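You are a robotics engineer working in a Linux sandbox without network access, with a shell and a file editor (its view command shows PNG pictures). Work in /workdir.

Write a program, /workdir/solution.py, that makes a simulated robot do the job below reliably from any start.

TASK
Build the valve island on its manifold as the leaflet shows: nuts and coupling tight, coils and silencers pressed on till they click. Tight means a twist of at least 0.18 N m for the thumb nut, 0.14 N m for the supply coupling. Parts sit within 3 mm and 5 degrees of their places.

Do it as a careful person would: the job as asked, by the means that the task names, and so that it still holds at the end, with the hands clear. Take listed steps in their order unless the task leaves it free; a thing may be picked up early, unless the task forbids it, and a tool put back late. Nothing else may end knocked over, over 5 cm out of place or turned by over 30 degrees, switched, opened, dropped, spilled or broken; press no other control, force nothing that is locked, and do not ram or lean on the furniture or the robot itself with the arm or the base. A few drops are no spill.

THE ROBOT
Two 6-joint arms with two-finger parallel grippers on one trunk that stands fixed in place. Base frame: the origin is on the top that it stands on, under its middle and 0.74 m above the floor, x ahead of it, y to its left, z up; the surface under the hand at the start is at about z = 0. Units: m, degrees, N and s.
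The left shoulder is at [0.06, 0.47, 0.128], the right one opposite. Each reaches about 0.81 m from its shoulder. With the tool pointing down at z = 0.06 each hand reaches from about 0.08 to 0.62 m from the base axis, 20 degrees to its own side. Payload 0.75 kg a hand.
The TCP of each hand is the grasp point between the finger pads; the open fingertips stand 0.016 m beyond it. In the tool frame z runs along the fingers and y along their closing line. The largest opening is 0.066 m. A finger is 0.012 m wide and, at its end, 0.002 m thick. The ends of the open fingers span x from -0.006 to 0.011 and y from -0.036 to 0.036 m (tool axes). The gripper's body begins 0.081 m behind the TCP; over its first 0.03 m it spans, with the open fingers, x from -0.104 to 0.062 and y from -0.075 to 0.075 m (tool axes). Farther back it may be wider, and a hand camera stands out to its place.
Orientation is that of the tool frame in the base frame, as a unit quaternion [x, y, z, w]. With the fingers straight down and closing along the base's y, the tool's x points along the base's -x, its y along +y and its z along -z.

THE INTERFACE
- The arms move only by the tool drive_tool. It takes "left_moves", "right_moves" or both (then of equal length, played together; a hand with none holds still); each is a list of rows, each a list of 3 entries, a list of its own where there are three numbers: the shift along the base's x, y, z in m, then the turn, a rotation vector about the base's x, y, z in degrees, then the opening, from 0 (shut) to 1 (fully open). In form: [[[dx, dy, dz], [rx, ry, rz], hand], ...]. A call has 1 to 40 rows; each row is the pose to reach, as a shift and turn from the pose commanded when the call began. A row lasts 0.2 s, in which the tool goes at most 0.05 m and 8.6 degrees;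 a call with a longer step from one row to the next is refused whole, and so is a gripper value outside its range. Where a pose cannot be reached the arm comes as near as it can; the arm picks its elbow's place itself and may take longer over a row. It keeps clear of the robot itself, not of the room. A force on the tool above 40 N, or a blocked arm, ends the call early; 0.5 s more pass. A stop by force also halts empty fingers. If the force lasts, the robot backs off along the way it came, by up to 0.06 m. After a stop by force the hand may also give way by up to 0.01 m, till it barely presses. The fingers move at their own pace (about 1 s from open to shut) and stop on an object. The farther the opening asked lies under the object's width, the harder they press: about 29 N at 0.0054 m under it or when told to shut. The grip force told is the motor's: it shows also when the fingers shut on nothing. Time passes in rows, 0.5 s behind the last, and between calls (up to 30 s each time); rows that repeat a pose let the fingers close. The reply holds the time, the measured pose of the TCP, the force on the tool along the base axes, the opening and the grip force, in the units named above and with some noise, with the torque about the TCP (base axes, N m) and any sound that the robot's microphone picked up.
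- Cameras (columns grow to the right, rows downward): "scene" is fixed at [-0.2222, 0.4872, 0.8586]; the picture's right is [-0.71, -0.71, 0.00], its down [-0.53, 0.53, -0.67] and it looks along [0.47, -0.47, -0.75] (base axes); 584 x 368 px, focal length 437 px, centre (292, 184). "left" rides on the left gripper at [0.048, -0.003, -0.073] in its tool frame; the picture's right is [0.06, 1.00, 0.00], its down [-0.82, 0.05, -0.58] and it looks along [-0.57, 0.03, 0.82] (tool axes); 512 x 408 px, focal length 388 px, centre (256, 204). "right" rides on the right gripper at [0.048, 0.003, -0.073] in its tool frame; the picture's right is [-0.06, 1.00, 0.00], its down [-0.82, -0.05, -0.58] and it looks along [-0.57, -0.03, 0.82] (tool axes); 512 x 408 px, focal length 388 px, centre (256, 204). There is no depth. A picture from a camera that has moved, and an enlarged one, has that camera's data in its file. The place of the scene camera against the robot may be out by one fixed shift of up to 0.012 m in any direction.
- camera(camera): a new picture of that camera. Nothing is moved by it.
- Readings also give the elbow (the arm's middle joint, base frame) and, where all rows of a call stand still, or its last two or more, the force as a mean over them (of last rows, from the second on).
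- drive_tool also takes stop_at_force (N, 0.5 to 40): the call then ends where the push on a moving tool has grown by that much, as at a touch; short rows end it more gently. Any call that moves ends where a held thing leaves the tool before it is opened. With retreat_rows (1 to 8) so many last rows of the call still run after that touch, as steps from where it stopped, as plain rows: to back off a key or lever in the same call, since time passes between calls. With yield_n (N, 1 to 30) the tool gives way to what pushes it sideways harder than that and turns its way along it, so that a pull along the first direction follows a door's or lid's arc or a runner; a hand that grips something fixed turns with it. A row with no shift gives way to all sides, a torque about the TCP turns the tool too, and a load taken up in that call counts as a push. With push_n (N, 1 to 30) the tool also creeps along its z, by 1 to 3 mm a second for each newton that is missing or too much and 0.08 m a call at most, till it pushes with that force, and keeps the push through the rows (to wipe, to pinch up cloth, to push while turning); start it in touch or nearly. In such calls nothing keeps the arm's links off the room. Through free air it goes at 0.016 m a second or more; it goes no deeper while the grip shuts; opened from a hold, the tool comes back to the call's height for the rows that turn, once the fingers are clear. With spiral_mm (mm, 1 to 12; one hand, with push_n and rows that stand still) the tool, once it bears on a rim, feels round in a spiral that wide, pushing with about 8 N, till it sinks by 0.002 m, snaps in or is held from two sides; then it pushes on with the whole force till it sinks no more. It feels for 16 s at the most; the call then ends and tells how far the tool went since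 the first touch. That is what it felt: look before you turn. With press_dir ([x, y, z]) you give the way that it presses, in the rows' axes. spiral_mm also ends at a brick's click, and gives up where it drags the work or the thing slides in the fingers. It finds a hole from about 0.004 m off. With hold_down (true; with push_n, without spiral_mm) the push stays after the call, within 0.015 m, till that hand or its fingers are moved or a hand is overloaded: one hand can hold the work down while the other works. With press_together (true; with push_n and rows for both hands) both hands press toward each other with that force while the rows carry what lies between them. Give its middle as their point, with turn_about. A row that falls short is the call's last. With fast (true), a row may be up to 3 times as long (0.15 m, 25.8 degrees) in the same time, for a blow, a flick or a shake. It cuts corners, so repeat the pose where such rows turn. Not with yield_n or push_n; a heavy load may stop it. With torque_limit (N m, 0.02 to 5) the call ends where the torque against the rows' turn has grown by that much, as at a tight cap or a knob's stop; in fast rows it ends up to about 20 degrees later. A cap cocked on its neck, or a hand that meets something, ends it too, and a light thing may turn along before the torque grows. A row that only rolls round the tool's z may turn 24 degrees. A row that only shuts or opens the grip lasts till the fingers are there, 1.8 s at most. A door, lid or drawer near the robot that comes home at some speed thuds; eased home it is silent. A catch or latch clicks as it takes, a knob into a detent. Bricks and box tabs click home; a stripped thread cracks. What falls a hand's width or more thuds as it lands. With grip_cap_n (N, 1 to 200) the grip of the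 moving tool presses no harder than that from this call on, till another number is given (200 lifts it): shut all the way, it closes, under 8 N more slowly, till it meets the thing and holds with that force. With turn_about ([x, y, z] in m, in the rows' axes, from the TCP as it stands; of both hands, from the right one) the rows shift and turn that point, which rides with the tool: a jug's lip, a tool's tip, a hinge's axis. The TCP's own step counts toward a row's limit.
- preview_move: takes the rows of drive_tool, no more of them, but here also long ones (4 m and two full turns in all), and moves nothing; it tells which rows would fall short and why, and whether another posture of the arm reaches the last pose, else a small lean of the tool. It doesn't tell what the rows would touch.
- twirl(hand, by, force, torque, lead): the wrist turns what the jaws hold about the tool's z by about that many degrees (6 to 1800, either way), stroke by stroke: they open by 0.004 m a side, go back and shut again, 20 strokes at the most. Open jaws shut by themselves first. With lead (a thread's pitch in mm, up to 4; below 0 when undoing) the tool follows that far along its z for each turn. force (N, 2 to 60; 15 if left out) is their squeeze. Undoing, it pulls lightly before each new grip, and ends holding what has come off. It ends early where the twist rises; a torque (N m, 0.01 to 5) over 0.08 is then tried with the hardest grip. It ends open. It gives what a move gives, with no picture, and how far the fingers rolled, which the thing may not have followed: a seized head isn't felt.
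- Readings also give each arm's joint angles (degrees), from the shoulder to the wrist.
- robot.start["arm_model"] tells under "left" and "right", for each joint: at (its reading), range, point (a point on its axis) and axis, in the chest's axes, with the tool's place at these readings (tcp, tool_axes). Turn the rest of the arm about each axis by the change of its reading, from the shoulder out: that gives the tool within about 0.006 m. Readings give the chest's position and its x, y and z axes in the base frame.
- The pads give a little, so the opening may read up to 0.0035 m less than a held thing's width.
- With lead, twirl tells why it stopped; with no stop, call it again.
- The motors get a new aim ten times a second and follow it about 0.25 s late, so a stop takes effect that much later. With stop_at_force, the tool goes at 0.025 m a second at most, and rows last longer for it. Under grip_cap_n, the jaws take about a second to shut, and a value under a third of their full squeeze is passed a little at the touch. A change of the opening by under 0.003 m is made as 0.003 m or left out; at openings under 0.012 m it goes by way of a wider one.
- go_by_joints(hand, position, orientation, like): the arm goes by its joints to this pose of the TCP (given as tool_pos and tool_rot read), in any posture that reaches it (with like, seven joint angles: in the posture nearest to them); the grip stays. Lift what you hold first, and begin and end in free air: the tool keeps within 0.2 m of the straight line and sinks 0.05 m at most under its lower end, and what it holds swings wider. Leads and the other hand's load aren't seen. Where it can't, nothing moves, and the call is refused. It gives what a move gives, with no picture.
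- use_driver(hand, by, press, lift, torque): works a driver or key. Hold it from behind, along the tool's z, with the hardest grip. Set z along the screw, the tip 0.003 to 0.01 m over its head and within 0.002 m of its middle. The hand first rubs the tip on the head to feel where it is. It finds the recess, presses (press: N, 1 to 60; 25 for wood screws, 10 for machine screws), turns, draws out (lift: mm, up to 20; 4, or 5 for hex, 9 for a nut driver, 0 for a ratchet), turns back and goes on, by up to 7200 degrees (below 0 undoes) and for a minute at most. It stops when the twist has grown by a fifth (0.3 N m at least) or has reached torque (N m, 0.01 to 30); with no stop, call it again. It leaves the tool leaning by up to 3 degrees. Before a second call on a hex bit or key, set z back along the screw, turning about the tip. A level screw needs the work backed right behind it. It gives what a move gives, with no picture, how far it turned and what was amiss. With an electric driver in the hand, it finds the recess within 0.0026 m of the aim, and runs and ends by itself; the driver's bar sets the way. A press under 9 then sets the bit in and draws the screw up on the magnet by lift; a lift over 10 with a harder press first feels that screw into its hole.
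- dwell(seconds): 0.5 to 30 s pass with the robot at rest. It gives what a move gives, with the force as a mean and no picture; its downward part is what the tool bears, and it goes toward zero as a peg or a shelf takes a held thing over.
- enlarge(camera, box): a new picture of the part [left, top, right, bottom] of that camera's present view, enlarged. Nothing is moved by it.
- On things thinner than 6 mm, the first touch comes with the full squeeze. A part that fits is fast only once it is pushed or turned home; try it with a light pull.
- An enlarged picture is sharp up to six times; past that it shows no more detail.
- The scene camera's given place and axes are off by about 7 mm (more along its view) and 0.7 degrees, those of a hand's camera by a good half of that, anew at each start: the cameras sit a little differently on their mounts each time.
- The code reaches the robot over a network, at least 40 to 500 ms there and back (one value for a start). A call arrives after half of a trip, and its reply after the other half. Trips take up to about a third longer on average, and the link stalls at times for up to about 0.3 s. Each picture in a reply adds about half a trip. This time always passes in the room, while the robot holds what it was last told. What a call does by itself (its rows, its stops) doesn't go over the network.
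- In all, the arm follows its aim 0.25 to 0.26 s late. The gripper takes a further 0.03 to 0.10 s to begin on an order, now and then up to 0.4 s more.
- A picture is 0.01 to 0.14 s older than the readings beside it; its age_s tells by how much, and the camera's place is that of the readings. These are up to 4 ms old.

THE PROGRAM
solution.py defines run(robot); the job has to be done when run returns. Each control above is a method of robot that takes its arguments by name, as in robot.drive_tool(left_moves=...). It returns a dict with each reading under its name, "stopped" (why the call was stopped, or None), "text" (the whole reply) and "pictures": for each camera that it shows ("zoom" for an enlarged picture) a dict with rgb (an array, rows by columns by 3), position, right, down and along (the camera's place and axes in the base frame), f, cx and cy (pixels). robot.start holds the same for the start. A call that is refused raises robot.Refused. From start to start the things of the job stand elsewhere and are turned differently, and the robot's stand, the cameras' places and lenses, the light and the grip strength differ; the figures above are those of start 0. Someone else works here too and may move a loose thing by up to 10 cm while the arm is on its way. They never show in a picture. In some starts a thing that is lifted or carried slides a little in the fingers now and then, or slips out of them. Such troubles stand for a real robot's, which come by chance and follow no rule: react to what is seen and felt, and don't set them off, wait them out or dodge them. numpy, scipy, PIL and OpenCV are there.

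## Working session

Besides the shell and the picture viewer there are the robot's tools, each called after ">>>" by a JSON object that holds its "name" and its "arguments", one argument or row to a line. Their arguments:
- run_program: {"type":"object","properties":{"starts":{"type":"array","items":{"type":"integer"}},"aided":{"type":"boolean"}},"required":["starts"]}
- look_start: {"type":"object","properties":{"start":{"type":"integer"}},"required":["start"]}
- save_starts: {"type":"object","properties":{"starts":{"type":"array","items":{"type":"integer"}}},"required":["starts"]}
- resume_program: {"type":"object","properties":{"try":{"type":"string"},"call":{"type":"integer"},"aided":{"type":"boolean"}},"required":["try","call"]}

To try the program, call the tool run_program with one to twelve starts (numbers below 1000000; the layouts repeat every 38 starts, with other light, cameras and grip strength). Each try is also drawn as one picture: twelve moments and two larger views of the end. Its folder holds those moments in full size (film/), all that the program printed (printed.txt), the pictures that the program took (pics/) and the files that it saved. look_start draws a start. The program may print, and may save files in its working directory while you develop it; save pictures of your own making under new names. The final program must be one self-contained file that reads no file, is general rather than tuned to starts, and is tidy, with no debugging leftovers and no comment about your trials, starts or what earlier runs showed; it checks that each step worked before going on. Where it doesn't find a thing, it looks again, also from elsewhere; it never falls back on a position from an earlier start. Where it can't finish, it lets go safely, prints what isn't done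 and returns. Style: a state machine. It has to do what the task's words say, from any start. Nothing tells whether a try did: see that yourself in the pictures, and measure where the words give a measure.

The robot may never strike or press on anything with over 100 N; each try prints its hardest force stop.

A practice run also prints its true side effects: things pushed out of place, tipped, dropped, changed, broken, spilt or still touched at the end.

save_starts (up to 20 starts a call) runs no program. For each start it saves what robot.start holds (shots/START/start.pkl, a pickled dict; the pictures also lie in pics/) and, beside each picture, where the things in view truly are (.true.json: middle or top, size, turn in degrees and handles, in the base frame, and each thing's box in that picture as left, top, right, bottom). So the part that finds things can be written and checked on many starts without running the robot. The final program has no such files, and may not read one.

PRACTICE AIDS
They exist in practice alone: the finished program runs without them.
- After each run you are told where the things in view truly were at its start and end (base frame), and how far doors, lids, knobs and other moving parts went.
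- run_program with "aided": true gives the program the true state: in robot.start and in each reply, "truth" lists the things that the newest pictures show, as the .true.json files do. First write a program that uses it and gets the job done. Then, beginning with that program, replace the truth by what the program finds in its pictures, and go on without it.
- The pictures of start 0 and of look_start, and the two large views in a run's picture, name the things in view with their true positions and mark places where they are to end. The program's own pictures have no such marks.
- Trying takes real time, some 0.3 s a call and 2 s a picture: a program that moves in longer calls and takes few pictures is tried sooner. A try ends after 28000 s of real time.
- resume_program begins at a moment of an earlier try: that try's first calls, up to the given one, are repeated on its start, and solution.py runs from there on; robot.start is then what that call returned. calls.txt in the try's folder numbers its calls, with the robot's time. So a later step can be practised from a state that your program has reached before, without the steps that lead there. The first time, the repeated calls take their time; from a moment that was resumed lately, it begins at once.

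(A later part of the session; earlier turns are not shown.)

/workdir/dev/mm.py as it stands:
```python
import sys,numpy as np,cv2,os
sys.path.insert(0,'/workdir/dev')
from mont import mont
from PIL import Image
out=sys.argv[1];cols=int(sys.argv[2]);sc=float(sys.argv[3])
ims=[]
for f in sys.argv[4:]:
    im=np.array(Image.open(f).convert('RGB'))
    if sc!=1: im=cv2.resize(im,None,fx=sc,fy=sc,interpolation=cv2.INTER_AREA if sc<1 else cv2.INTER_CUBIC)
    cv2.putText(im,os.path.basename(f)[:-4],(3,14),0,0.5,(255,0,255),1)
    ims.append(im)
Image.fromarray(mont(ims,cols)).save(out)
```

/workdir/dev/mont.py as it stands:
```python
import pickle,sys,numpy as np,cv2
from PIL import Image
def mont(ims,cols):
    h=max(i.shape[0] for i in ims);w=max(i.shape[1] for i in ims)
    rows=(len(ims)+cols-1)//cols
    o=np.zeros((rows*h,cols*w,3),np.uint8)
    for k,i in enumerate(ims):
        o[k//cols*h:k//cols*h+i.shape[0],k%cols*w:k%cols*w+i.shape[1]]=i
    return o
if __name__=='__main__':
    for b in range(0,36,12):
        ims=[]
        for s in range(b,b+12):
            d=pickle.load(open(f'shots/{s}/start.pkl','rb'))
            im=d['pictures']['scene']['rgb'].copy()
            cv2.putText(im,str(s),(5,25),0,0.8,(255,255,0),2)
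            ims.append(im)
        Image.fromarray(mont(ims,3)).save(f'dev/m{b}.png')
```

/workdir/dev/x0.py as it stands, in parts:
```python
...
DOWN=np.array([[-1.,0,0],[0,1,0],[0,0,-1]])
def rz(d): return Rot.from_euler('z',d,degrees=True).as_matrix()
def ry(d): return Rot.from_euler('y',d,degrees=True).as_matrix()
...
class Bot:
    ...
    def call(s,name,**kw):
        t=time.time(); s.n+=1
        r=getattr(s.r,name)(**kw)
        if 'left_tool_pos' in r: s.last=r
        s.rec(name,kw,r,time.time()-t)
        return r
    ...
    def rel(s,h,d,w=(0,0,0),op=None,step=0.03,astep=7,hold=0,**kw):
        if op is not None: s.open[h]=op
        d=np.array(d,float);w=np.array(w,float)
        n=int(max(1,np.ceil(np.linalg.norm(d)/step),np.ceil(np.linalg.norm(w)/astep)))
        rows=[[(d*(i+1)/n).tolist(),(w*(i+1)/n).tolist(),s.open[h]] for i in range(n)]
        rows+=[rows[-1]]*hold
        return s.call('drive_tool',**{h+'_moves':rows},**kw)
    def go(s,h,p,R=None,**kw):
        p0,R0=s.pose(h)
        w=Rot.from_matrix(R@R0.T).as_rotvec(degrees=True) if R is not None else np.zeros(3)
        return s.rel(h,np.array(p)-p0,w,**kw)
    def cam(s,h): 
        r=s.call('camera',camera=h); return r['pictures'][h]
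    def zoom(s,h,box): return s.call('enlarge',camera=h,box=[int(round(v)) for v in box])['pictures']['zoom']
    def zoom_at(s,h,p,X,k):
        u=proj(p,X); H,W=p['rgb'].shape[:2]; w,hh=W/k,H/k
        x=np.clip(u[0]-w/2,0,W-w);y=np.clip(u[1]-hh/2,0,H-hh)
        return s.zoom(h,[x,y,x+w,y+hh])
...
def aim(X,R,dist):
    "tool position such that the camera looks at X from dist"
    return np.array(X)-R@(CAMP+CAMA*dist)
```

View /workdir/dev/a.png

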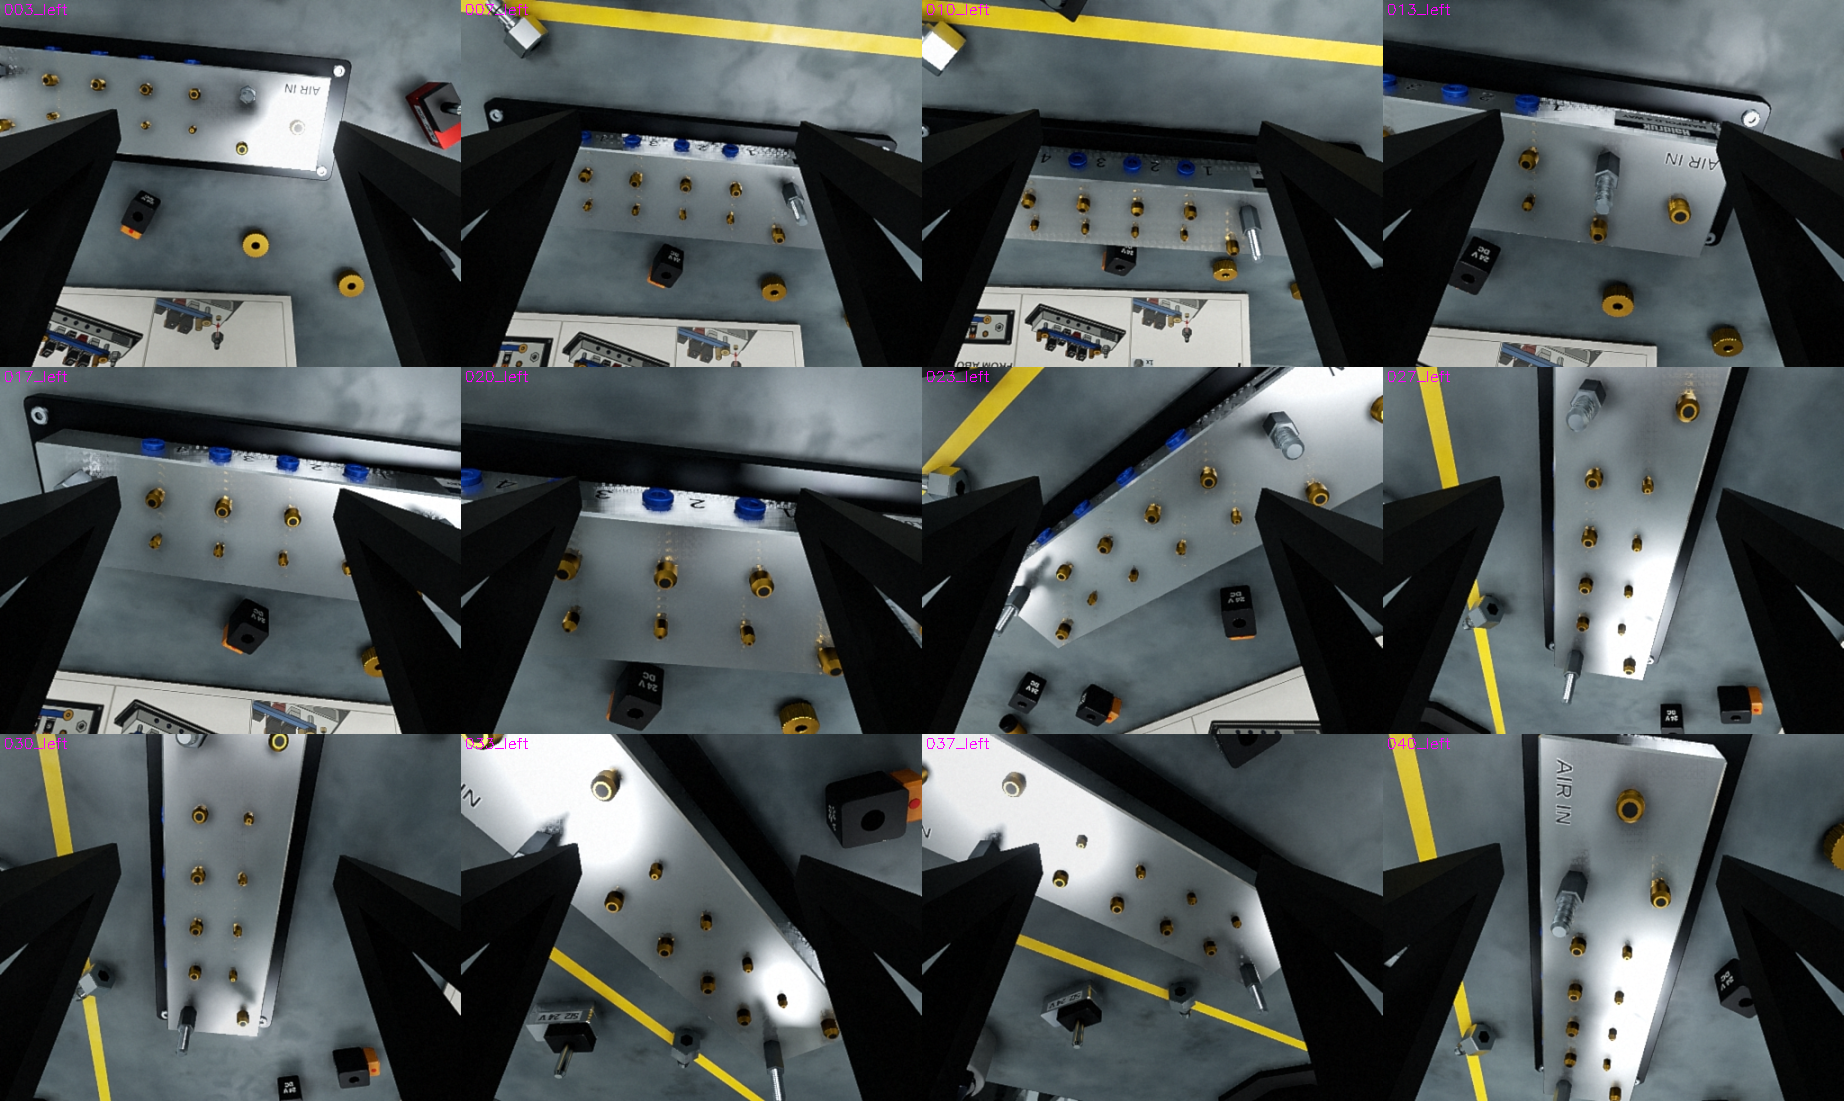

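View /workdir/dev/b.png

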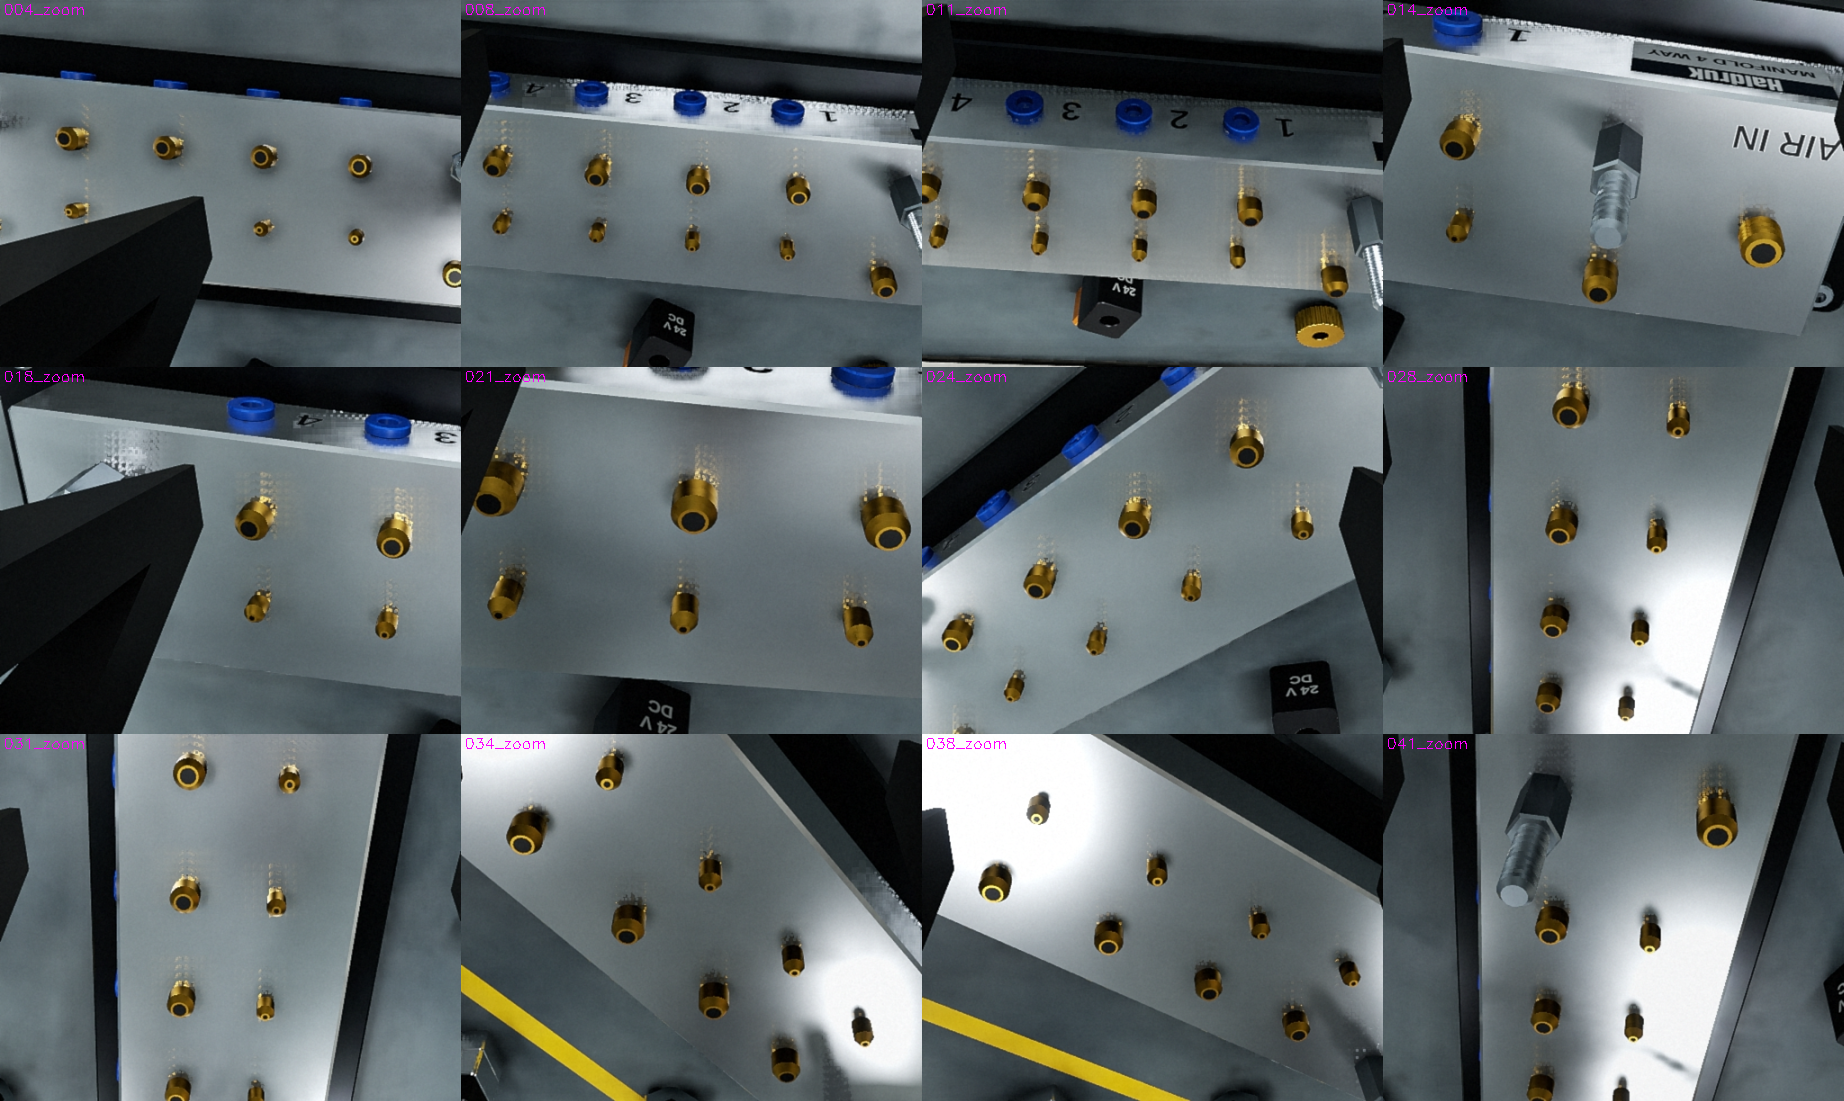

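```bash
cd /workdir; python3 - <<'E'
import json,numpy as np
np.set_printoptions(precision=1,suppress=True,linewidth=200)
p={k:np.array(v) for k,v in json.load(open('runs/004_start17/pics/011_zoom.json')).items()}
def bp(u,v,z):
    v=v-1104
    r=p['along']+p['right']*(u-p['cx'])/p['f']+p['down']*(v-p['cy'])/p['f']
    return (p['position']+r*(z/1000-p['position'][2])/r[2])*1000
print(p)
for H in (36,40):
  big=np.array([bp(*u,H+10) for u in [(216,1210), (257,1234), (300,1261), (345,1289)]])
  sm=np.array([bp(*u,H+10) for u in [(250,1192), (292,1217), (335,1243), (380,1271)]])
  o=(big.mean(0)+sm.mean(0))/2;o[2]=0; x=big[3]-big[0];x/=np.linalg.norm(x);y=np.cross([0,0,1],x);R=np.array([x,y,[0,0,1]])
  def L(us,z): return np.array([R@(bp(*u,z)-o) for u in us])
  print(H,o,x);print((big-o)@R.T,(sm-o)@R.T)
  print('sil',L([(220,1158), (444,1290)],H+11),'sup',L([(151,1144)],H+10))
  print('studtop',L([(166,1141), (392,1277)],H+45),'studbase',L([(168,1195),(392,1335)],H))
  print('screw',L([(66,1199), (405,1425), (513,1358)],12))
  print('top',L([(84,1167), (400,1370), (490,1319), (173,1128)],H))
  print('bot',L([(400,1409),(488,1356)],10))
  print('blue',L([(194,1263), (235,1289), (279,1317), (324,1346)],H-15))
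  print('plate',L([(46,1203),(409,1447),(537,1361)],10),L([(409,1460)],0))
E
python3 dev/mm.py dev/a.png 1 3 runs/004_start17/pics/011_zoom.png
```

```text
{'position': array([-0.4, -0.6,  0.7]), 'right': array([ 0.7, -0.7,  0. ]), 'down': array([-0.4, -0.4, -0.8]), 'along': array([ 0.6,  0.6, -0.5]), 'f': array(1958.3), 'cx': array(280.4), 'cy': array(54.2), 'age_s': array(0.)}
36 [306.7 148.9   0. ] [ 0. -1.  0.]
[[-56.7 -14.5  46. ]
 [-19.9 -13.7  46. ]
 [ 18.6 -14.2  46. ]
 [ 57.  -14.5  46. ]] [[-57.5  14.6  46. ]
 [-19.   14.6  46. ]
 [ 19.3  14.3  46. ]
 [ 58.2  13.3  46. ]]
sil [[-99.3  26.4  47. ]
 [ 98.   26.   47. ]] sup [[-144.1    5.9   46. ]]
studtop [[-95.9 -20.4  81. ]
 [100.8 -21.7  81. ]] studbase [[-101.9  -15.6   36. ]
 [  97.6  -16.4   36. ]]
screw [[-172.4  -44.5   12. ]
 [ 138.6  -47.1   12. ]
 [ 139.5   42.5   12. ]]
top [[-164.6  -34.1   36. ]
 [ 123.1  -36.2   36. ]
 [ 125.6   36.    36. ]
 [-162.5   40.    36. ]]
bot [[125.3 -37.3  10. ]
 [126.7  35.3  10. ]]
blue [[-50.2 -38.9  21. ]
 [-12.6 -38.6  21. ]
 [ 26.2 -38.4  21. ]
 [ 64.5 -38.4  21. ]]
plate [[-180.1  -55.2   10. ]
 [ 151.5  -57.2   10. ]
 [ 149.3   52.7   10. ]] [[151.2 -56.4   0. ]]
40 [302.7 144.6   0. ] [ 0. -1.  0.]
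[[-56.4 -14.4  50. ]
 [-19.8 -13.6  50. ]
 [ 18.5 -14.1  50. ]
 [ 56.7 -14.4  50. ]] [[-57.1  14.5  50. ]
 [-18.9  14.5  50. ]
 [ 19.1  14.2  50. ]
 [ 57.9  13.3  50. ]]
sil [[-98.7  26.3  51. ]
 [ 97.4  25.8  51. ]] sup [[-143.2    5.9   50. ]]
studtop [[-95.1 -20.5  85. ]
 [100.4 -21.8  85. ]] studbase [[-101.3  -15.4   40. ]
 [  96.9  -16.3   40. ]]
screw [[-176.6  -40.4   12. ]
 [ 134.4  -43.1   12. ]
 [ 135.3   46.5   12. ]]
top [[-163.6  -33.8   40. ]
 [ 122.3  -36.    40. ]
 [ 124.8   35.9   40. ]
 [-161.6   39.8   40. ]]
bot [[121.1 -33.3  10. ]
 [122.4  39.3  10. ]]
blue [[-50.  -38.5  25. ]
 [-12.7 -38.2  25. ]
 [ 25.9 -38.   25. ]
 [ 64.  -38.   25. ]]
plate [[-184.3  -51.2   10. ]
 [ 147.3  -53.2   10. ]
 [ 145.1   56.7   10. ]] [[147.  -52.4   0. ]]
```

View /workdir/dev/a.png

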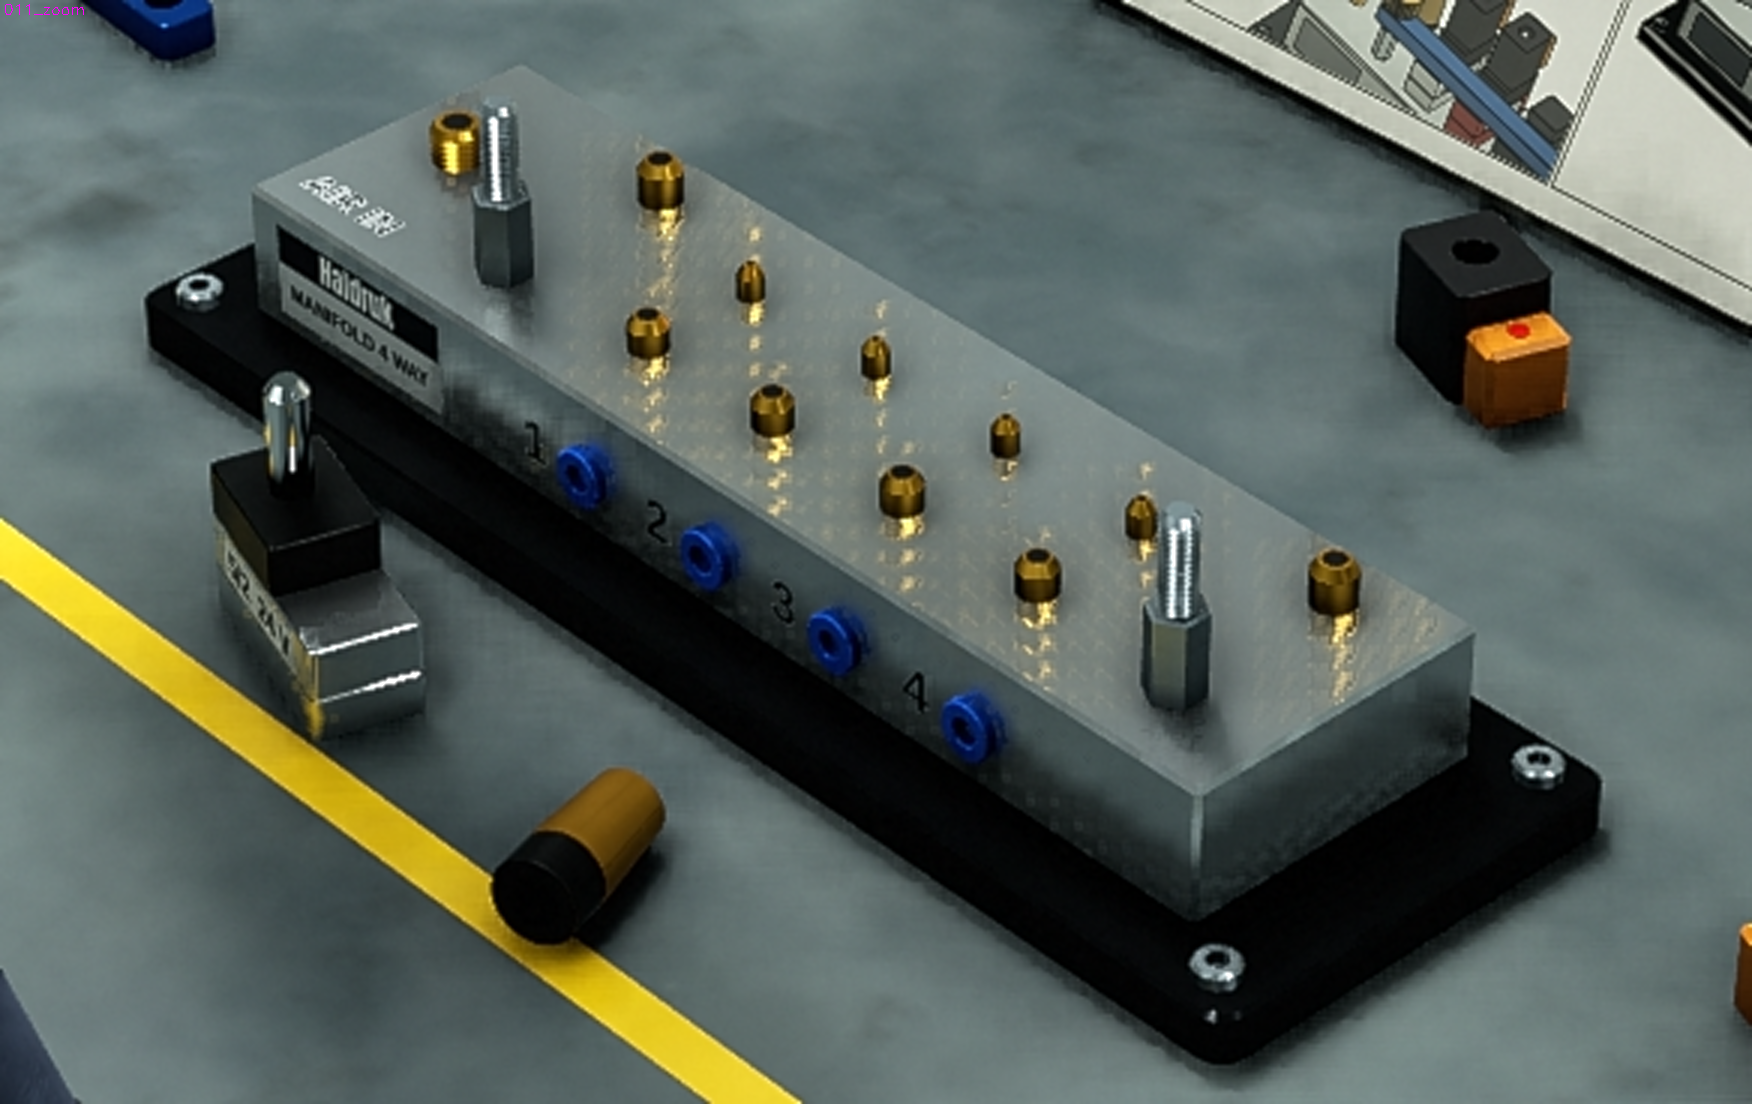

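```bash
cd /workdir; mkdir -p src; cat > src/a_geom.py <<'E'
import cv2
import numpy as np
from scipy.spatial.transform import Rotation

# ---------------------------------------------------------------------------------------------
# Poses: 4 x 4 matrices. All lengths are in mm, all angles in degrees.
# ---------------------------------------------------------------------------------------------

X, Y, Z = np.eye(3)
RAD = np.pi / 180


def pose(place=(0, 0, 0), turn=(0, 0, 0)):
    """A pose from a place and a rotation vector (or a rotation matrix)."""
    T = np.eye(4)
    turn = np.asarray(turn, float)
    T[:3, :3] = turn if turn.ndim == 2 else cv2.Rodrigues(turn * RAD)[0]
    T[:3, 3] = place
    return T


def shift(x=0.0, y=0.0, z=0.0):
    return pose((x, y, z))


def spin(axis, angle):
    return pose(turn=np.asarray(axis) * angle)


def inv(T):
    return pose(-T[:3, :3].T @ T[:3, 3], T[:3, :3].T)


def apply(T, points):
    return np.asarray(points, float) @ T[:3, :3].T + T[:3, 3]


def turn_of(T):
    return Rotation.from_matrix(T[:3, :3]).as_rotvec(degrees=True)


def twist_of(T):
    return np.r_[T[:3, 3], turn_of(T)]


def from_twist(v):
    return pose(v[:3], v[3:6])


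def heading(T, axis=0):
    return np.degrees(np.arctan2(T[1, axis], T[0, axis]))


def wrap(angle, period=360):
    return (angle + period / 2) % period - period / 2


def norm(v):
    return float(np.linalg.norm(v))


def unit(v):
    return v / (np.linalg.norm(v, axis=-1, keepdims=True) + 1e-12)


def angle_between(a, b):
    return float(np.degrees(np.arccos(np.clip(unit(a) @ unit(b), -1, 1))))
E
cat > src/b_shape.py <<'E'


# ---------------------------------------------------------------------------------------------
# Shapes: points along the edges of a thing, and convex hulls that hide what is behind them.
# ---------------------------------------------------------------------------------------------

# A surface's look: weights of R, G and B that are higher on it than beside it; and whether
# that sign can be trusted (mirroring metal may be lighter or darker than what is around it).
LOOKS = {
    "black": (-0.33, -0.34, -0.33, 1),
    "white": (0.33, 0.34, 0.33, 1),
    "brass": (0.25, 0.0, -0.95, 1),
    "amber": (0.7, 0.0, -0.7, 1),
    "bore": (-0.7, -0.3, 0.0, 1),
    "blue": (-0.8, -0.2, 0.5, 1),
    "red": (0.6, -0.8, 0.0, 1),
    "metal": (0.33, 0.34, 0.33, 0),
}


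def circle(radius, sides=32, phase=0.0):
    a = np.arange(sides) * 2 * np.pi / sides + phase * RAD
    return radius * np.c_[np.cos(a), np.sin(a)]


def rounded(x0, x1, y0, y1, radius=0.0):
    """Outline of a rectangle, counter-clockwise, with rounded corners."""
    corners = [(x1 - radius, y1 - radius), (x0 + radius, y1 - radius),
               (x0 + radius, y0 + radius), (x1 - radius, y0 + radius)]
    if not radius:
        return np.array(corners, float)
    a = np.linspace(0, np.pi / 2, 6)
    return np.vstack([c + radius * np.c_[np.cos(a + k * np.pi / 2), np.sin(a + k * np.pi / 2)]
                      for k, c in enumerate(corners)])


class Shape:
    """Edge points, each with its tangent, its two faces' normals, its outward way and its look."""

    FIELDS = ("point", "tangent", "face_a", "face_b", "out", "look", "length", "rim", "crease")

    def __init__(self, spacing=1.0):
        self.spacing = spacing
        self.rows = []
        self.hulls = []

    def edge(self, p, q, face_a, face_b, out, look, rim, crease):
        if rim or crease:
            count = max(1, int(round(norm(q - p) / self.spacing - 1e-3 + 0.0))) if self.counts is None else self.counts.pop(0)
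            self.used.append(count)
            for s in (np.arange(count) + 0.5) / count:
                self.rows.append((p + s * (q - p), unit(q - p), face_a, face_b, out, LOOKS[look],
                                  norm(q - p) / count, rim, crease))

    counts = None
    used = []

    def loft(self, rings, look, at=np.eye(4), rim=1.0, crease=0.3, foot=1.0):
        """A solid through rings of (outline, height). The weights tell how well its edges show:
        rim against the background, crease between two of its faces, foot for its lowest ring."""
        V = np.array([apply(at, np.c_[outline, np.full(len(outline), z)]) for outline, z in rings])
        nxt = np.roll(V, -1, axis=1)
        up = at[:3, 2]
        N = unit(np.cross(nxt[1:] - V[:-1], V[1:] - nxt[:-1]))
        caps = np.broadcast_to(up, (1,) + N.shape[1:])
        bands = np.concatenate([-caps, N, caps])
        for k in range(len(V)):
            for i in range(V.shape[1]):
                pairs = [(V[k, i], nxt[k, i], bands[k, i], bands[k + 1, i], foot if k == 0 else 1)]
                if k < len(N):
                    pairs.append((V[k, i], V[k + 1, i], N[k, i - 1], N[k, i], 1))
                for p, q, a, b, weight in pairs:
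                    self.edge(p, q, a, b, unit(a + b), look, rim * weight, crease * weight * (a @ b < 0.87))
        for k in range(len(N)):
            if rings[k + 1][1] > rings[k][1]:
                normals = np.vstack([N[k], -up, up])
                self.hull(normals, np.vstack([V[k], V[k + 1]]))
        return self

    def hull(self, normals, corners):
        middle = (corners.max(0) + corners.min(0)) / 2
        self.hulls.append((normals, (corners @ normals.T).max(0), middle,
                           np.linalg.norm(corners - middle, axis=1).max(), corners))

    def prism(self, outline, z0, z1, look, **options):
        return self.loft([(outline, z0), (outline, z1)], look, **options)

    def lathe(self, profile, look, sides=24, **options):
        return self.loft([(circle(r, sides), z) for r, z in profile], look, **options)

    def patch(self, outline, z, look, at=np.eye(4), weight=1.0):
        """A hole or mark on a face that looks along z."""
        V = apply(at, np.c_[outline, np.full(len(outline), z)])
        up = at[:3, 2]
        for p, q in zip(V, np.roll(V, -1, axis=0)):
            self.edge(p, q, up, up, unit(np.cross(q - p, up)), look, 0, weight)
        return self

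    def band(self, outline, z, look, at=np.eye(4), weight=1.0):
        """The line round a solid below which it has this look."""
        V = apply(at, np.c_[outline, np.full(len(outline), z)])
        up = at[:3, 2]
        for p, q in zip(V, np.roll(V, -1, axis=0)):
            side = unit(np.cross(q - p, up))
            self.edge(p, q, side, side, up, look, 0, weight)
        return self

    def done(self):
        for name, column in zip(self.FIELDS, zip(*self.rows)):
            setattr(self, name, np.array(column, float))
        self.corners = np.vstack([h[4] for h in self.hulls])
        self.middle = (self.corners.max(0) + self.corners.min(0)) / 2
        self.radius = np.linalg.norm(self.corners - self.middle, axis=1).max()
        del self.rows
        return self

    def hides(self, eye, points, margin):
        """Which points (in the shape's frame) the shape, grown by margin, hides from the eye."""
        hidden = np.zeros(len(points), bool)
        rays = points - eye
        ways = unit(rays)
        for normals, offsets, middle, radius, _ in self.hulls:
            to = middle - eye
            near = np.flatnonzero((to @ to - (ways @ to) ** 2 < (radius + abs(margin)) ** 2) & ~hidden)
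            if len(near):
                rate = rays[near] @ normals.T
                rate[np.abs(rate) < 1e-9] = 1e-9
                t = (offsets + margin - normals @ eye) / rate
                enter = np.where(rate < 0, t, 0).max(1)
                leave = np.where(rate > 0, t, 1).min(1)
                hidden[near] = np.maximum(enter, 0) < np.minimum(leave, 1)
        return hidden
E
cat > src/c_fit.py <<'E'


# ---------------------------------------------------------------------------------------------
# Pictures, and fitting a shape's pose to the edges in them.
# ---------------------------------------------------------------------------------------------

class View:
    """A picture with its camera's pose (x right, y down, z along) in some frame."""

    def __init__(self, picture, camera):
        self.rgb = np.asarray(picture["rgb"])
        self.f = float(picture["f"])
        self.centre = np.array([picture["cx"], picture["cy"]], float) - 0.5
        self.size = np.array(self.rgb.shape[1::-1])
        self.camera = camera
        level = np.percentile(self.rgb[::4, ::4].mean(2), 70)
        self.gain = 120 / np.clip(level, 60, 160)
        self.blurs = {}

    def blurred(self, sigma):
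        if sigma not in self.blurs:
            self.blurs[sigma] = cv2.GaussianBlur(self.rgb.astype(np.float32) * self.gain, (0, 0), sigma)
        return self.blurs[sigma]

    def project(self, points):
        """Pixels and depths of points."""
        c = apply(inv(self.camera), points)
        depth = c[..., 2]
        return self.centre + self.f * c[..., :2] / np.maximum(depth, 1)[..., None], depth

    def inside(self, pixels, border=0):
        return np.all((pixels >= border) & (pixels <= self.size - 1 - border), axis=-1)

    def rays(self, pixels):
        d = (np.asarray(pixels, float) - self.centre) / self.f
        return np.concatenate([d, np.ones_like(d[..., :1])], -1) @ self.camera[:3, :3].T

    def on_level(self, pixels, z):
        """Where the rays through these pixels meet the level z."""
        d = self.rays(pixels)
        eye = self.camera[:3, 3]
        return eye + d * ((z - eye[2]) / np.minimum(d[..., 2], -1e-3))[..., None]

    def sample(self, pixels, sigma):
        flat = pixels.astype(np.float32).reshape(len(pixels), -1, 2)
        values = cv2.remap(self.blurred(sigma), flat, None, cv2.INTER_LINEAR, borderMode=cv2.BORDER_REPLICATE)
        return values.reshape(pixels.shape[:-1] + (3,))


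class Contour:
    """The edge points of a shape at a pose that a view should show."""

    def __init__(self, shape, T, view, blockers=(), most=700):
        eye = apply(inv(T), view.camera[:3, 3])
        to_eye = unit(eye - shape.point)
        a, b = (np.einsum("ij,ij->i", to_eye, n) for n in (shape.face_a, shape.face_b))
        is_rim = (a > 0) != (b > 0)
        weight = np.where(is_rim, shape.rim, shape.crease * (np.minimum(a, b) > 0.1))
        index = np.flatnonzero(weight > 0)
        pixels, depth = view.project(apply(T, shape.point[index]))
        index = index[view.inside(pixels, 3) & (depth > 20)]
        index = index[~shape.hides(eye, shape.point[index], -0.12)]
        for other, other_pose, margin in blockers:
            back = inv(other_pose)
            index = index[~other.hides(apply(back, view.camera[:3, 3]), apply(back @ T, shape.point[index]), margin)]
        thinning = max(1.0, len(index) / most)
        index = index[(np.arange(0, len(index) - 0.5, thinning)).astype(int)]
        self.index, self.view = index, view
        self.point = shape.point[index]
        self.pixels, depth = view.project(apply(T, self.point))
        along = (view.project(apply(T, self.point + 0.1 * shape.tangent[index]))[0] - self.pixels) / 0.1
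        out = view.project(apply(T, self.point + 0.1 * shape.out[index]))[0] - self.pixels
        self.along = unit(along)
        self.normal = self.along[:, ::-1] * [1, -1]
        self.normal *= np.where(np.einsum("ij,ij->i", self.normal, out) < 0, -1, 1)[:, None]
        self.scale = view.f / depth
        # How many independent pieces of edge each point stands for.
        self.weight = weight[index] * np.minimum(shape.length[index] * thinning * np.linalg.norm(along, axis=1) / 5, 1.5)
        self.look = shape.look[index].copy()
        plain = ~is_rim[index] & (np.einsum("ij,ij->i", shape.face_a[index], shape.face_b[index]) < 0.99)
        self.look[plain] = LOOKS["metal"]

    def response(self, pixels, sigma):
        """How much like its edge the picture is (0 to 1) at pixels, an array (point, place, 2)."""
        step = self.normal[:, None] * sigma
        drop = self.view.sample(pixels - step, sigma) - self.view.sample(pixels + step, sigma)
        value = np.einsum("ijk,ik->ij", drop, self.look[:, :3])
        value = np.where(self.look[:, 3:] > 0, np.maximum(value, 0), np.abs(value))
        return value / (value + 14)

    def peaks(self, reach, count=3):
        """The strongest edges within reach (mm) along each normal: offsets (pixels) and strengths."""
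        span = float(np.clip(reach * np.median(self.scale), 2.5, 60))
        sigma = 1.0 if span < 12 else 1.6 if span < 30 else 2.5
        s = np.arange(-span - sigma, span + 1.01 * sigma, sigma / 2)
        line = self.pixels[:, None] + s[:, None] * self.normal[:, None]
        r = self.response(line, sigma)
        raw = r / (1 - r)
        left, mid, right = raw[:, :-2], raw[:, 1:-1], raw[:, 2:]
        strength = np.where((mid > left) & (mid >= right), r[:, 1:-1], 0)
        fine = (right - left) / (2 * np.maximum(2 * mid - left - right, 1e-6))
        offsets = s[1:-1] + np.clip(fine, -0.5, 0.5) * sigma / 2
        best = np.argsort(-strength, axis=1)[:, :count]
        return np.take_along_axis(offsets, best, 1), np.take_along_axis(strength, best, 1)

    def jacobian(self, T):
        """Pixels along the normals for a twist of the shape in its own frame."""
        to_camera = inv(self.view.camera) @ T
        c = apply(to_camera, self.point)
        across = np.einsum("ij,ij->i", self.normal, c[:, :2]) / c[:, 2]
        g = (np.c_[self.normal, -across] * (self.view.f / c[:, 2:])) @ to_camera[:3, :3]
        return np.c_[g, np.cross(self.point, g) * RAD]

    def moved(self, T):
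        return np.einsum("ij,ij->i", self.view.project(apply(T, self.point))[0] - self.pixels, self.normal)


def match(offsets, strengths, at, width):
    """Each point's likely edge and how sure that is, when it now lies at `at` along its normal."""
    gap = offsets - at[:, None]
    w = strengths ** 2 * np.exp(-0.5 * (gap / width[:, None]) ** 2)
    total = w.sum(1)
    return (w * gap).sum(1) / (total + 1e-9), total / (total + 0.06)


class Fit:
    """A fitted pose, its information matrix (for twists in its own frame) and the share of its
    edges that the pictures bear out."""

    def __init__(self, T, information, quality, amount):
        self.T, self.information, self.quality, self.amount = T, information, quality, amount


def belief(spread):
    """The information matrix for these standard deviations of a twist."""
    return np.diag(1 / np.asarray(spread, float) ** 2)


def fit(shape, T, views, prior, blockers=(), reaches=(2.5, 1.2, 0.6), start=None):
    """Moves the shape onto the edges in the views. T is expected, with the information `prior`."""
    expected = T
    T = T if start is None else start
    result = Fit(T, np.zeros((6, 6)), 0.0, 0.0)
    for reach in reaches:
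        contours = [c for c in (Contour(shape, T, view, blockers) for view in views) if len(c.index) > 3]
        if not contours:
            break
        edges = [c.peaks(reach) for c in contours]
        for narrowing in (0.6, 0.45, 0.33, 0.25, 0.25):
            H, g, found, total = np.zeros((6, 6)), np.zeros(6), 0.0, 0.0
            for c, (offsets, strengths) in zip(contours, edges):
                width = np.maximum(narrowing * reach * c.scale, 0.8)
                gap, sure = match(offsets, strengths, c.moved(T), width)
                J = c.jacobian(T)
                w = c.weight * sure / (1 + (0.12 * c.scale) ** 2)
                H += (J.T * w) @ J
                g += (J.T * w) @ gap
                found += c.weight @ sure
                total += c.weight.sum()
            T = T @ from_twist(np.linalg.solve(H + prior, g + prior @ twist_of(inv(T) @ expected)))
        result = Fit(T, H, found / total, found)
    return result
E
cat > dev/util.py <<'E'
import sys,os,glob,json,pickle,numpy as np,cv2
from PIL import Image
sys.path.insert(0,'/workdir/dev')
from mont import mont
np.set_printoptions(precision=2,suppress=True,linewidth=200)
def load_src(names,g):
    for n in names: exec(compile(open(f'/workdir/src/{n}.py').read(),n,'exec'),g)
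def load_run(d):
    L=pickle.load(open(d+'/log.pkl','rb'))
    fs=sorted(f for f in glob.glob(d+'/pics/*.png') if not os.path.basename(f).startswith('000_'))
    k=0
    for e in L:
        if e['name']=='start': continue
        for c,p in e['r']['pictures'].items():
            assert fs[k].endswith(c+'.png'),(fs[k],c)
            p['file']=fs[k];k+=1
    return L
def pic(e):
    p=list(e['r']['pictures'].values())[0]
    if 'rgb' not in p: p['rgb']=np.array(Image.open(p['file']).convert('RGB'))
    return p
def campose(p):
    from scipy.spatial.transform import Rotation
    T=np.eye(4);T[:3,:3]=Rotation.from_matrix(np.c_[p['right'],p['down'],p['along']]).as_matrix();T[:3,3]=np.array(p['position'])*1000
    return T
def draw(view,contours,k=1,label=None,base=None):
    im=cv2.resize(view.rgb,None,fx=k,fy=k,interpolation=cv2.INTER_CUBIC) if base is None else base
    cols=[(0,255,0),(255,0,255),(0,255,255),(255,255,0),(255,80,80)]
    for j,c in enumerate(contours):
        for u in c.pixels:
            x,y=np.round((u+0.5)*k-0.5).astype(int)
            if 0<=x<im.shape[1] and 0<=y<im.shape[0]: im[y,x]=cols[j%5]
            if k<=1 and 0<=x<im.shape[1]-1 and 0<=y<im.shape[0]: im[y,x+1]=cols[j%5]
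    if label is not None: cv2.putText(im,str(label),(3,14),0,0.5,(255,0,255),1)
    return im
def save(ims,cols,f='/workdir/dev/a.png'): Image.fromarray(mont(ims,cols)).save(f)
E
cat > dev/models0.py <<'E'
MP=dict(pitch=38.,yb=-14.,ys=14.,H=38.,plate=10.,bx0=-163.,bx1=124.,by0=-37.,by1=37.,px0=-181.,px1=147.,py0=-55.,py1=55.,pr=6.,
 br=4.5,brt=2.9,bh=10.,bc=3.,bb=2.2, sr=2.8,srt=1.3,sh=10.,sc=3.,sb=0.7,
 ex=99.,ey=26.,er=5.,ert=3.2,eh=11.,ec=3.,eb=2.4, ax=-143.,ay=6.,ar=6.2,art=4.4,ah=10.,ac=2.,ab=3.2,
 tx=99.,ty=-17.,hr=6.5,hh=20.,tr=4.,trt=2.8,th=45.,tc=2., ux=7.,uz=24.,ur=6.2,uh=4.,ub=3.,
 wx0=-173.,wx1=139.,wy=46.,wr=4.5,wh=3.,wb=1.6,bev=0.8)
def manifold(p=MP):
    p=type('P',(),p); s=Shape(1.0)
    s.prism(rounded(p.px0,p.px1,p.py0,p.py1,p.pr),0,p.plate,'black',crease=0.1,rim=0.6)
    b=p.bev
    s.loft([(rounded(p.bx0,p.bx1,p.by0,p.by1),p.plate),(rounded(p.bx0,p.bx1,p.by0,p.by1),p.H-b),(rounded(p.bx0+b,p.bx1-b,p.by0+b,p.by1-b),p.H)],'metal',rim=0.5,crease=0.15,foot=0.3)
    def pin(x,y,r,rt,h,c,b):
        at=shift(x,y,p.H)
        s.lathe([(r,0),(r,h-c),(rt,h)],'brass',at=at,crease=0,foot=0); s.patch(circle(b,16),h,'bore',at=at)
    for k in range(4):
        x=(k-1.5)*p.pitch
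        pin(x,p.yb,p.br,p.brt,p.bh,p.bc,p.bb); pin(x,p.ys,p.sr,p.srt,p.sh,p.sc,p.sb)
        at=shift(x+p.ux,p.by0,p.uz)@spin(X,90)
        s.lathe([(p.ur,0),(p.ur,p.uh)],'blue',at=at,crease=0,foot=0)
    for sg in(-1,1):
        pin(sg*p.ex,p.ey,p.er,p.ert,p.eh,p.ec,p.eb)
        at=shift(sg*p.tx,p.ty,p.H)
        s.prism(circle(p.hr,6),0,p.hh,'metal',at=at,foot=0.5,crease=0.5)
        s.lathe([(p.tr,p.hh),(p.tr,p.th-p.tc),(p.trt,p.th)],'metal',at=at,crease=0,foot=0)
        for x in(p.wx0,p.wx1):
            at=shift(x,sg*p.wy,p.plate)
            s.lathe([(p.wr,0),(p.wr,p.wh*0.4),(p.wr*0.7,p.wh)],'white',at=at,crease=0)
    pin(p.ax,p.ay,p.ar,p.art,p.ah,p.ac,p.ab)
    return s.done()
E
cat > dev/t1.py <<'E'
from util import *
load_src(['a_geom','b_shape','c_fit'],globals()); exec(open('/workdir/dev/models0.py').read())
import time
t=time.time();M=manifold();print(time.time()-t,len(M.point),len(M.hulls))
L=load_run('/workdir/runs/007_start0')
T0=shift(299,-68,0)@spin(Z,-86.5-4)
ims=[]
for e in [e for e in L if e['name']=='camera'][:12]:
    p=pic(e);v=View(p,campose(p))
    t=time.time();c=Contour(M,T0,v);print(time.time()-t)
    ims.append(draw(v,[c]))
save(ims,4)
E
cd dev; python3 t1.py
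```

```text
0.16477346420288086 10518 43
0.004950761795043945
0.005815744400024414
0.005155086517333984
0.003770112991333008
0.004660606384277344
0.0035278797149658203
0.004917621612548828
0.004804372787475586
0.0054225921630859375
0.005110263824462891
0.005886554718017578
0.004485607147216797
```

View /workdir/dev/a.png

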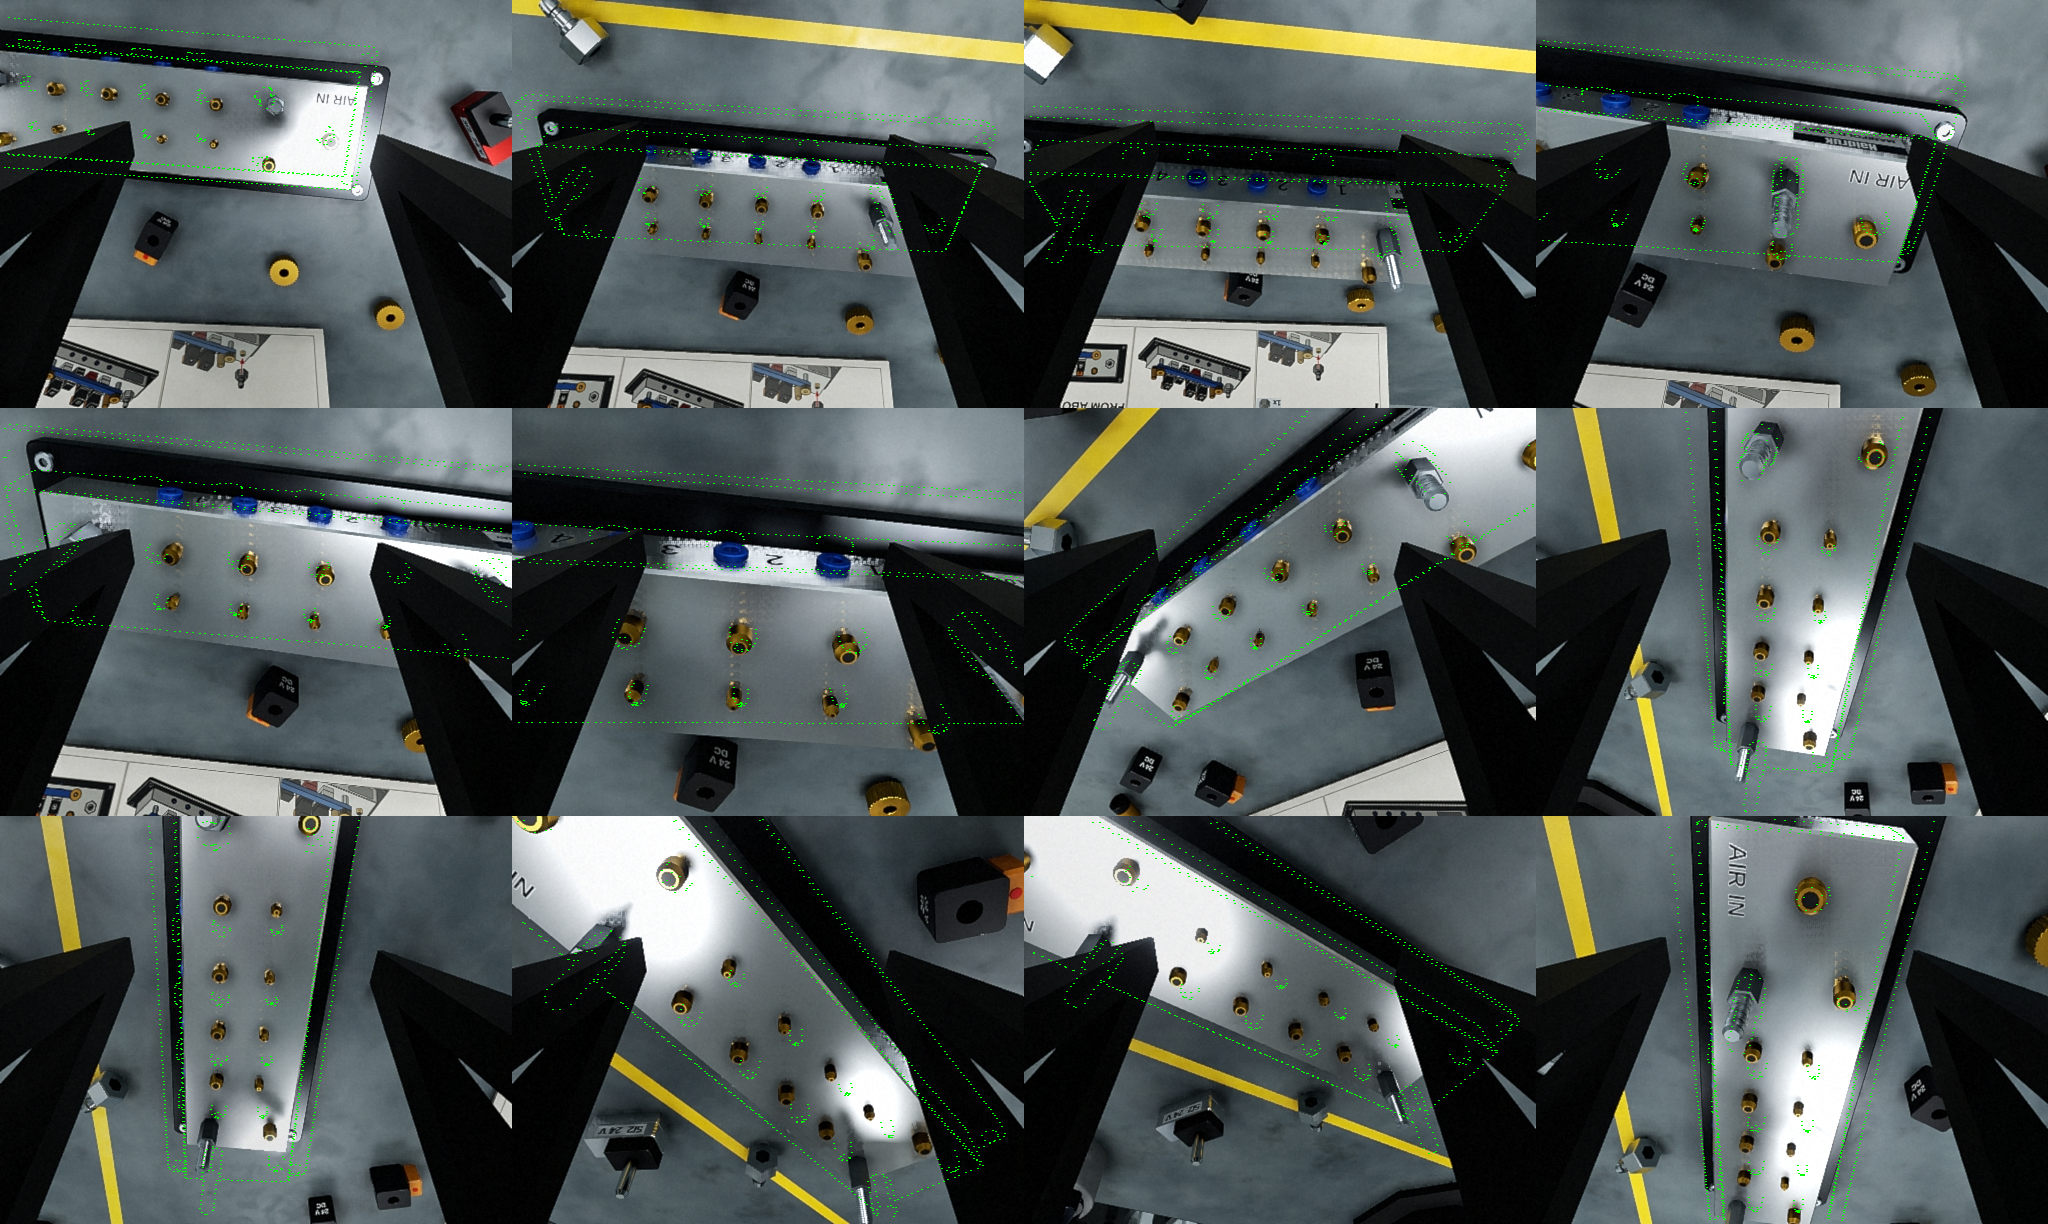

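```bash
cd /workdir; cat > dev/e3.py <<'E'
def run(robot):
    b=Bot(robot); T=robot.start['truth']
    try:
        b.go('right',[0.3,-0.47,0.25],DOWN)
        b.go('left',[0.28,0.1,0.2],DOWN)
        for op in (1,0.7,0.5,0.36,0.2,0):
            b.rel('left',[0,0,0],op=op,hold=3); b.cam('left'); b.zoom('left',[128,60,384,264])
        b.rel('left',[0,0,0],op=0.5,hold=3)
        # right camera looks at the left hand's fingers
        R=rz(90)@ry(-45)@DOWN
        c=np.array([0.28,0.1,0.23])
        b.go('right',aim(c,R,0.24),R,hold=2)
        for yaw in (0,-45,-90,45,90):
            b.go('left',[0.28,0.1,0.2],rz(yaw)@DOWN,hold=2); im=b.cam('right'); b.zoom_at('right',im,c,1.8)
        b.go('right',[0.3,-0.47,0.25],DOWN)
        b.go('left',[0.30,-0.02,0.11],DOWN,op=1,hold=2)
        for ax in range(3):
            for st in (0.0005,0.002):
                for sg in (1,-1,-1,1):
                    for k in range(5):
                        d=np.zeros(3);d[ax]=sg*st
                        b.rel('left',d)
        b.cam('left')
        for k in range(4): b.call('dwell',seconds=1.0)
    finally: b.save()
E
cat dev/x0.py dev/e3.py > solution.py
```

```text
(no output)
```

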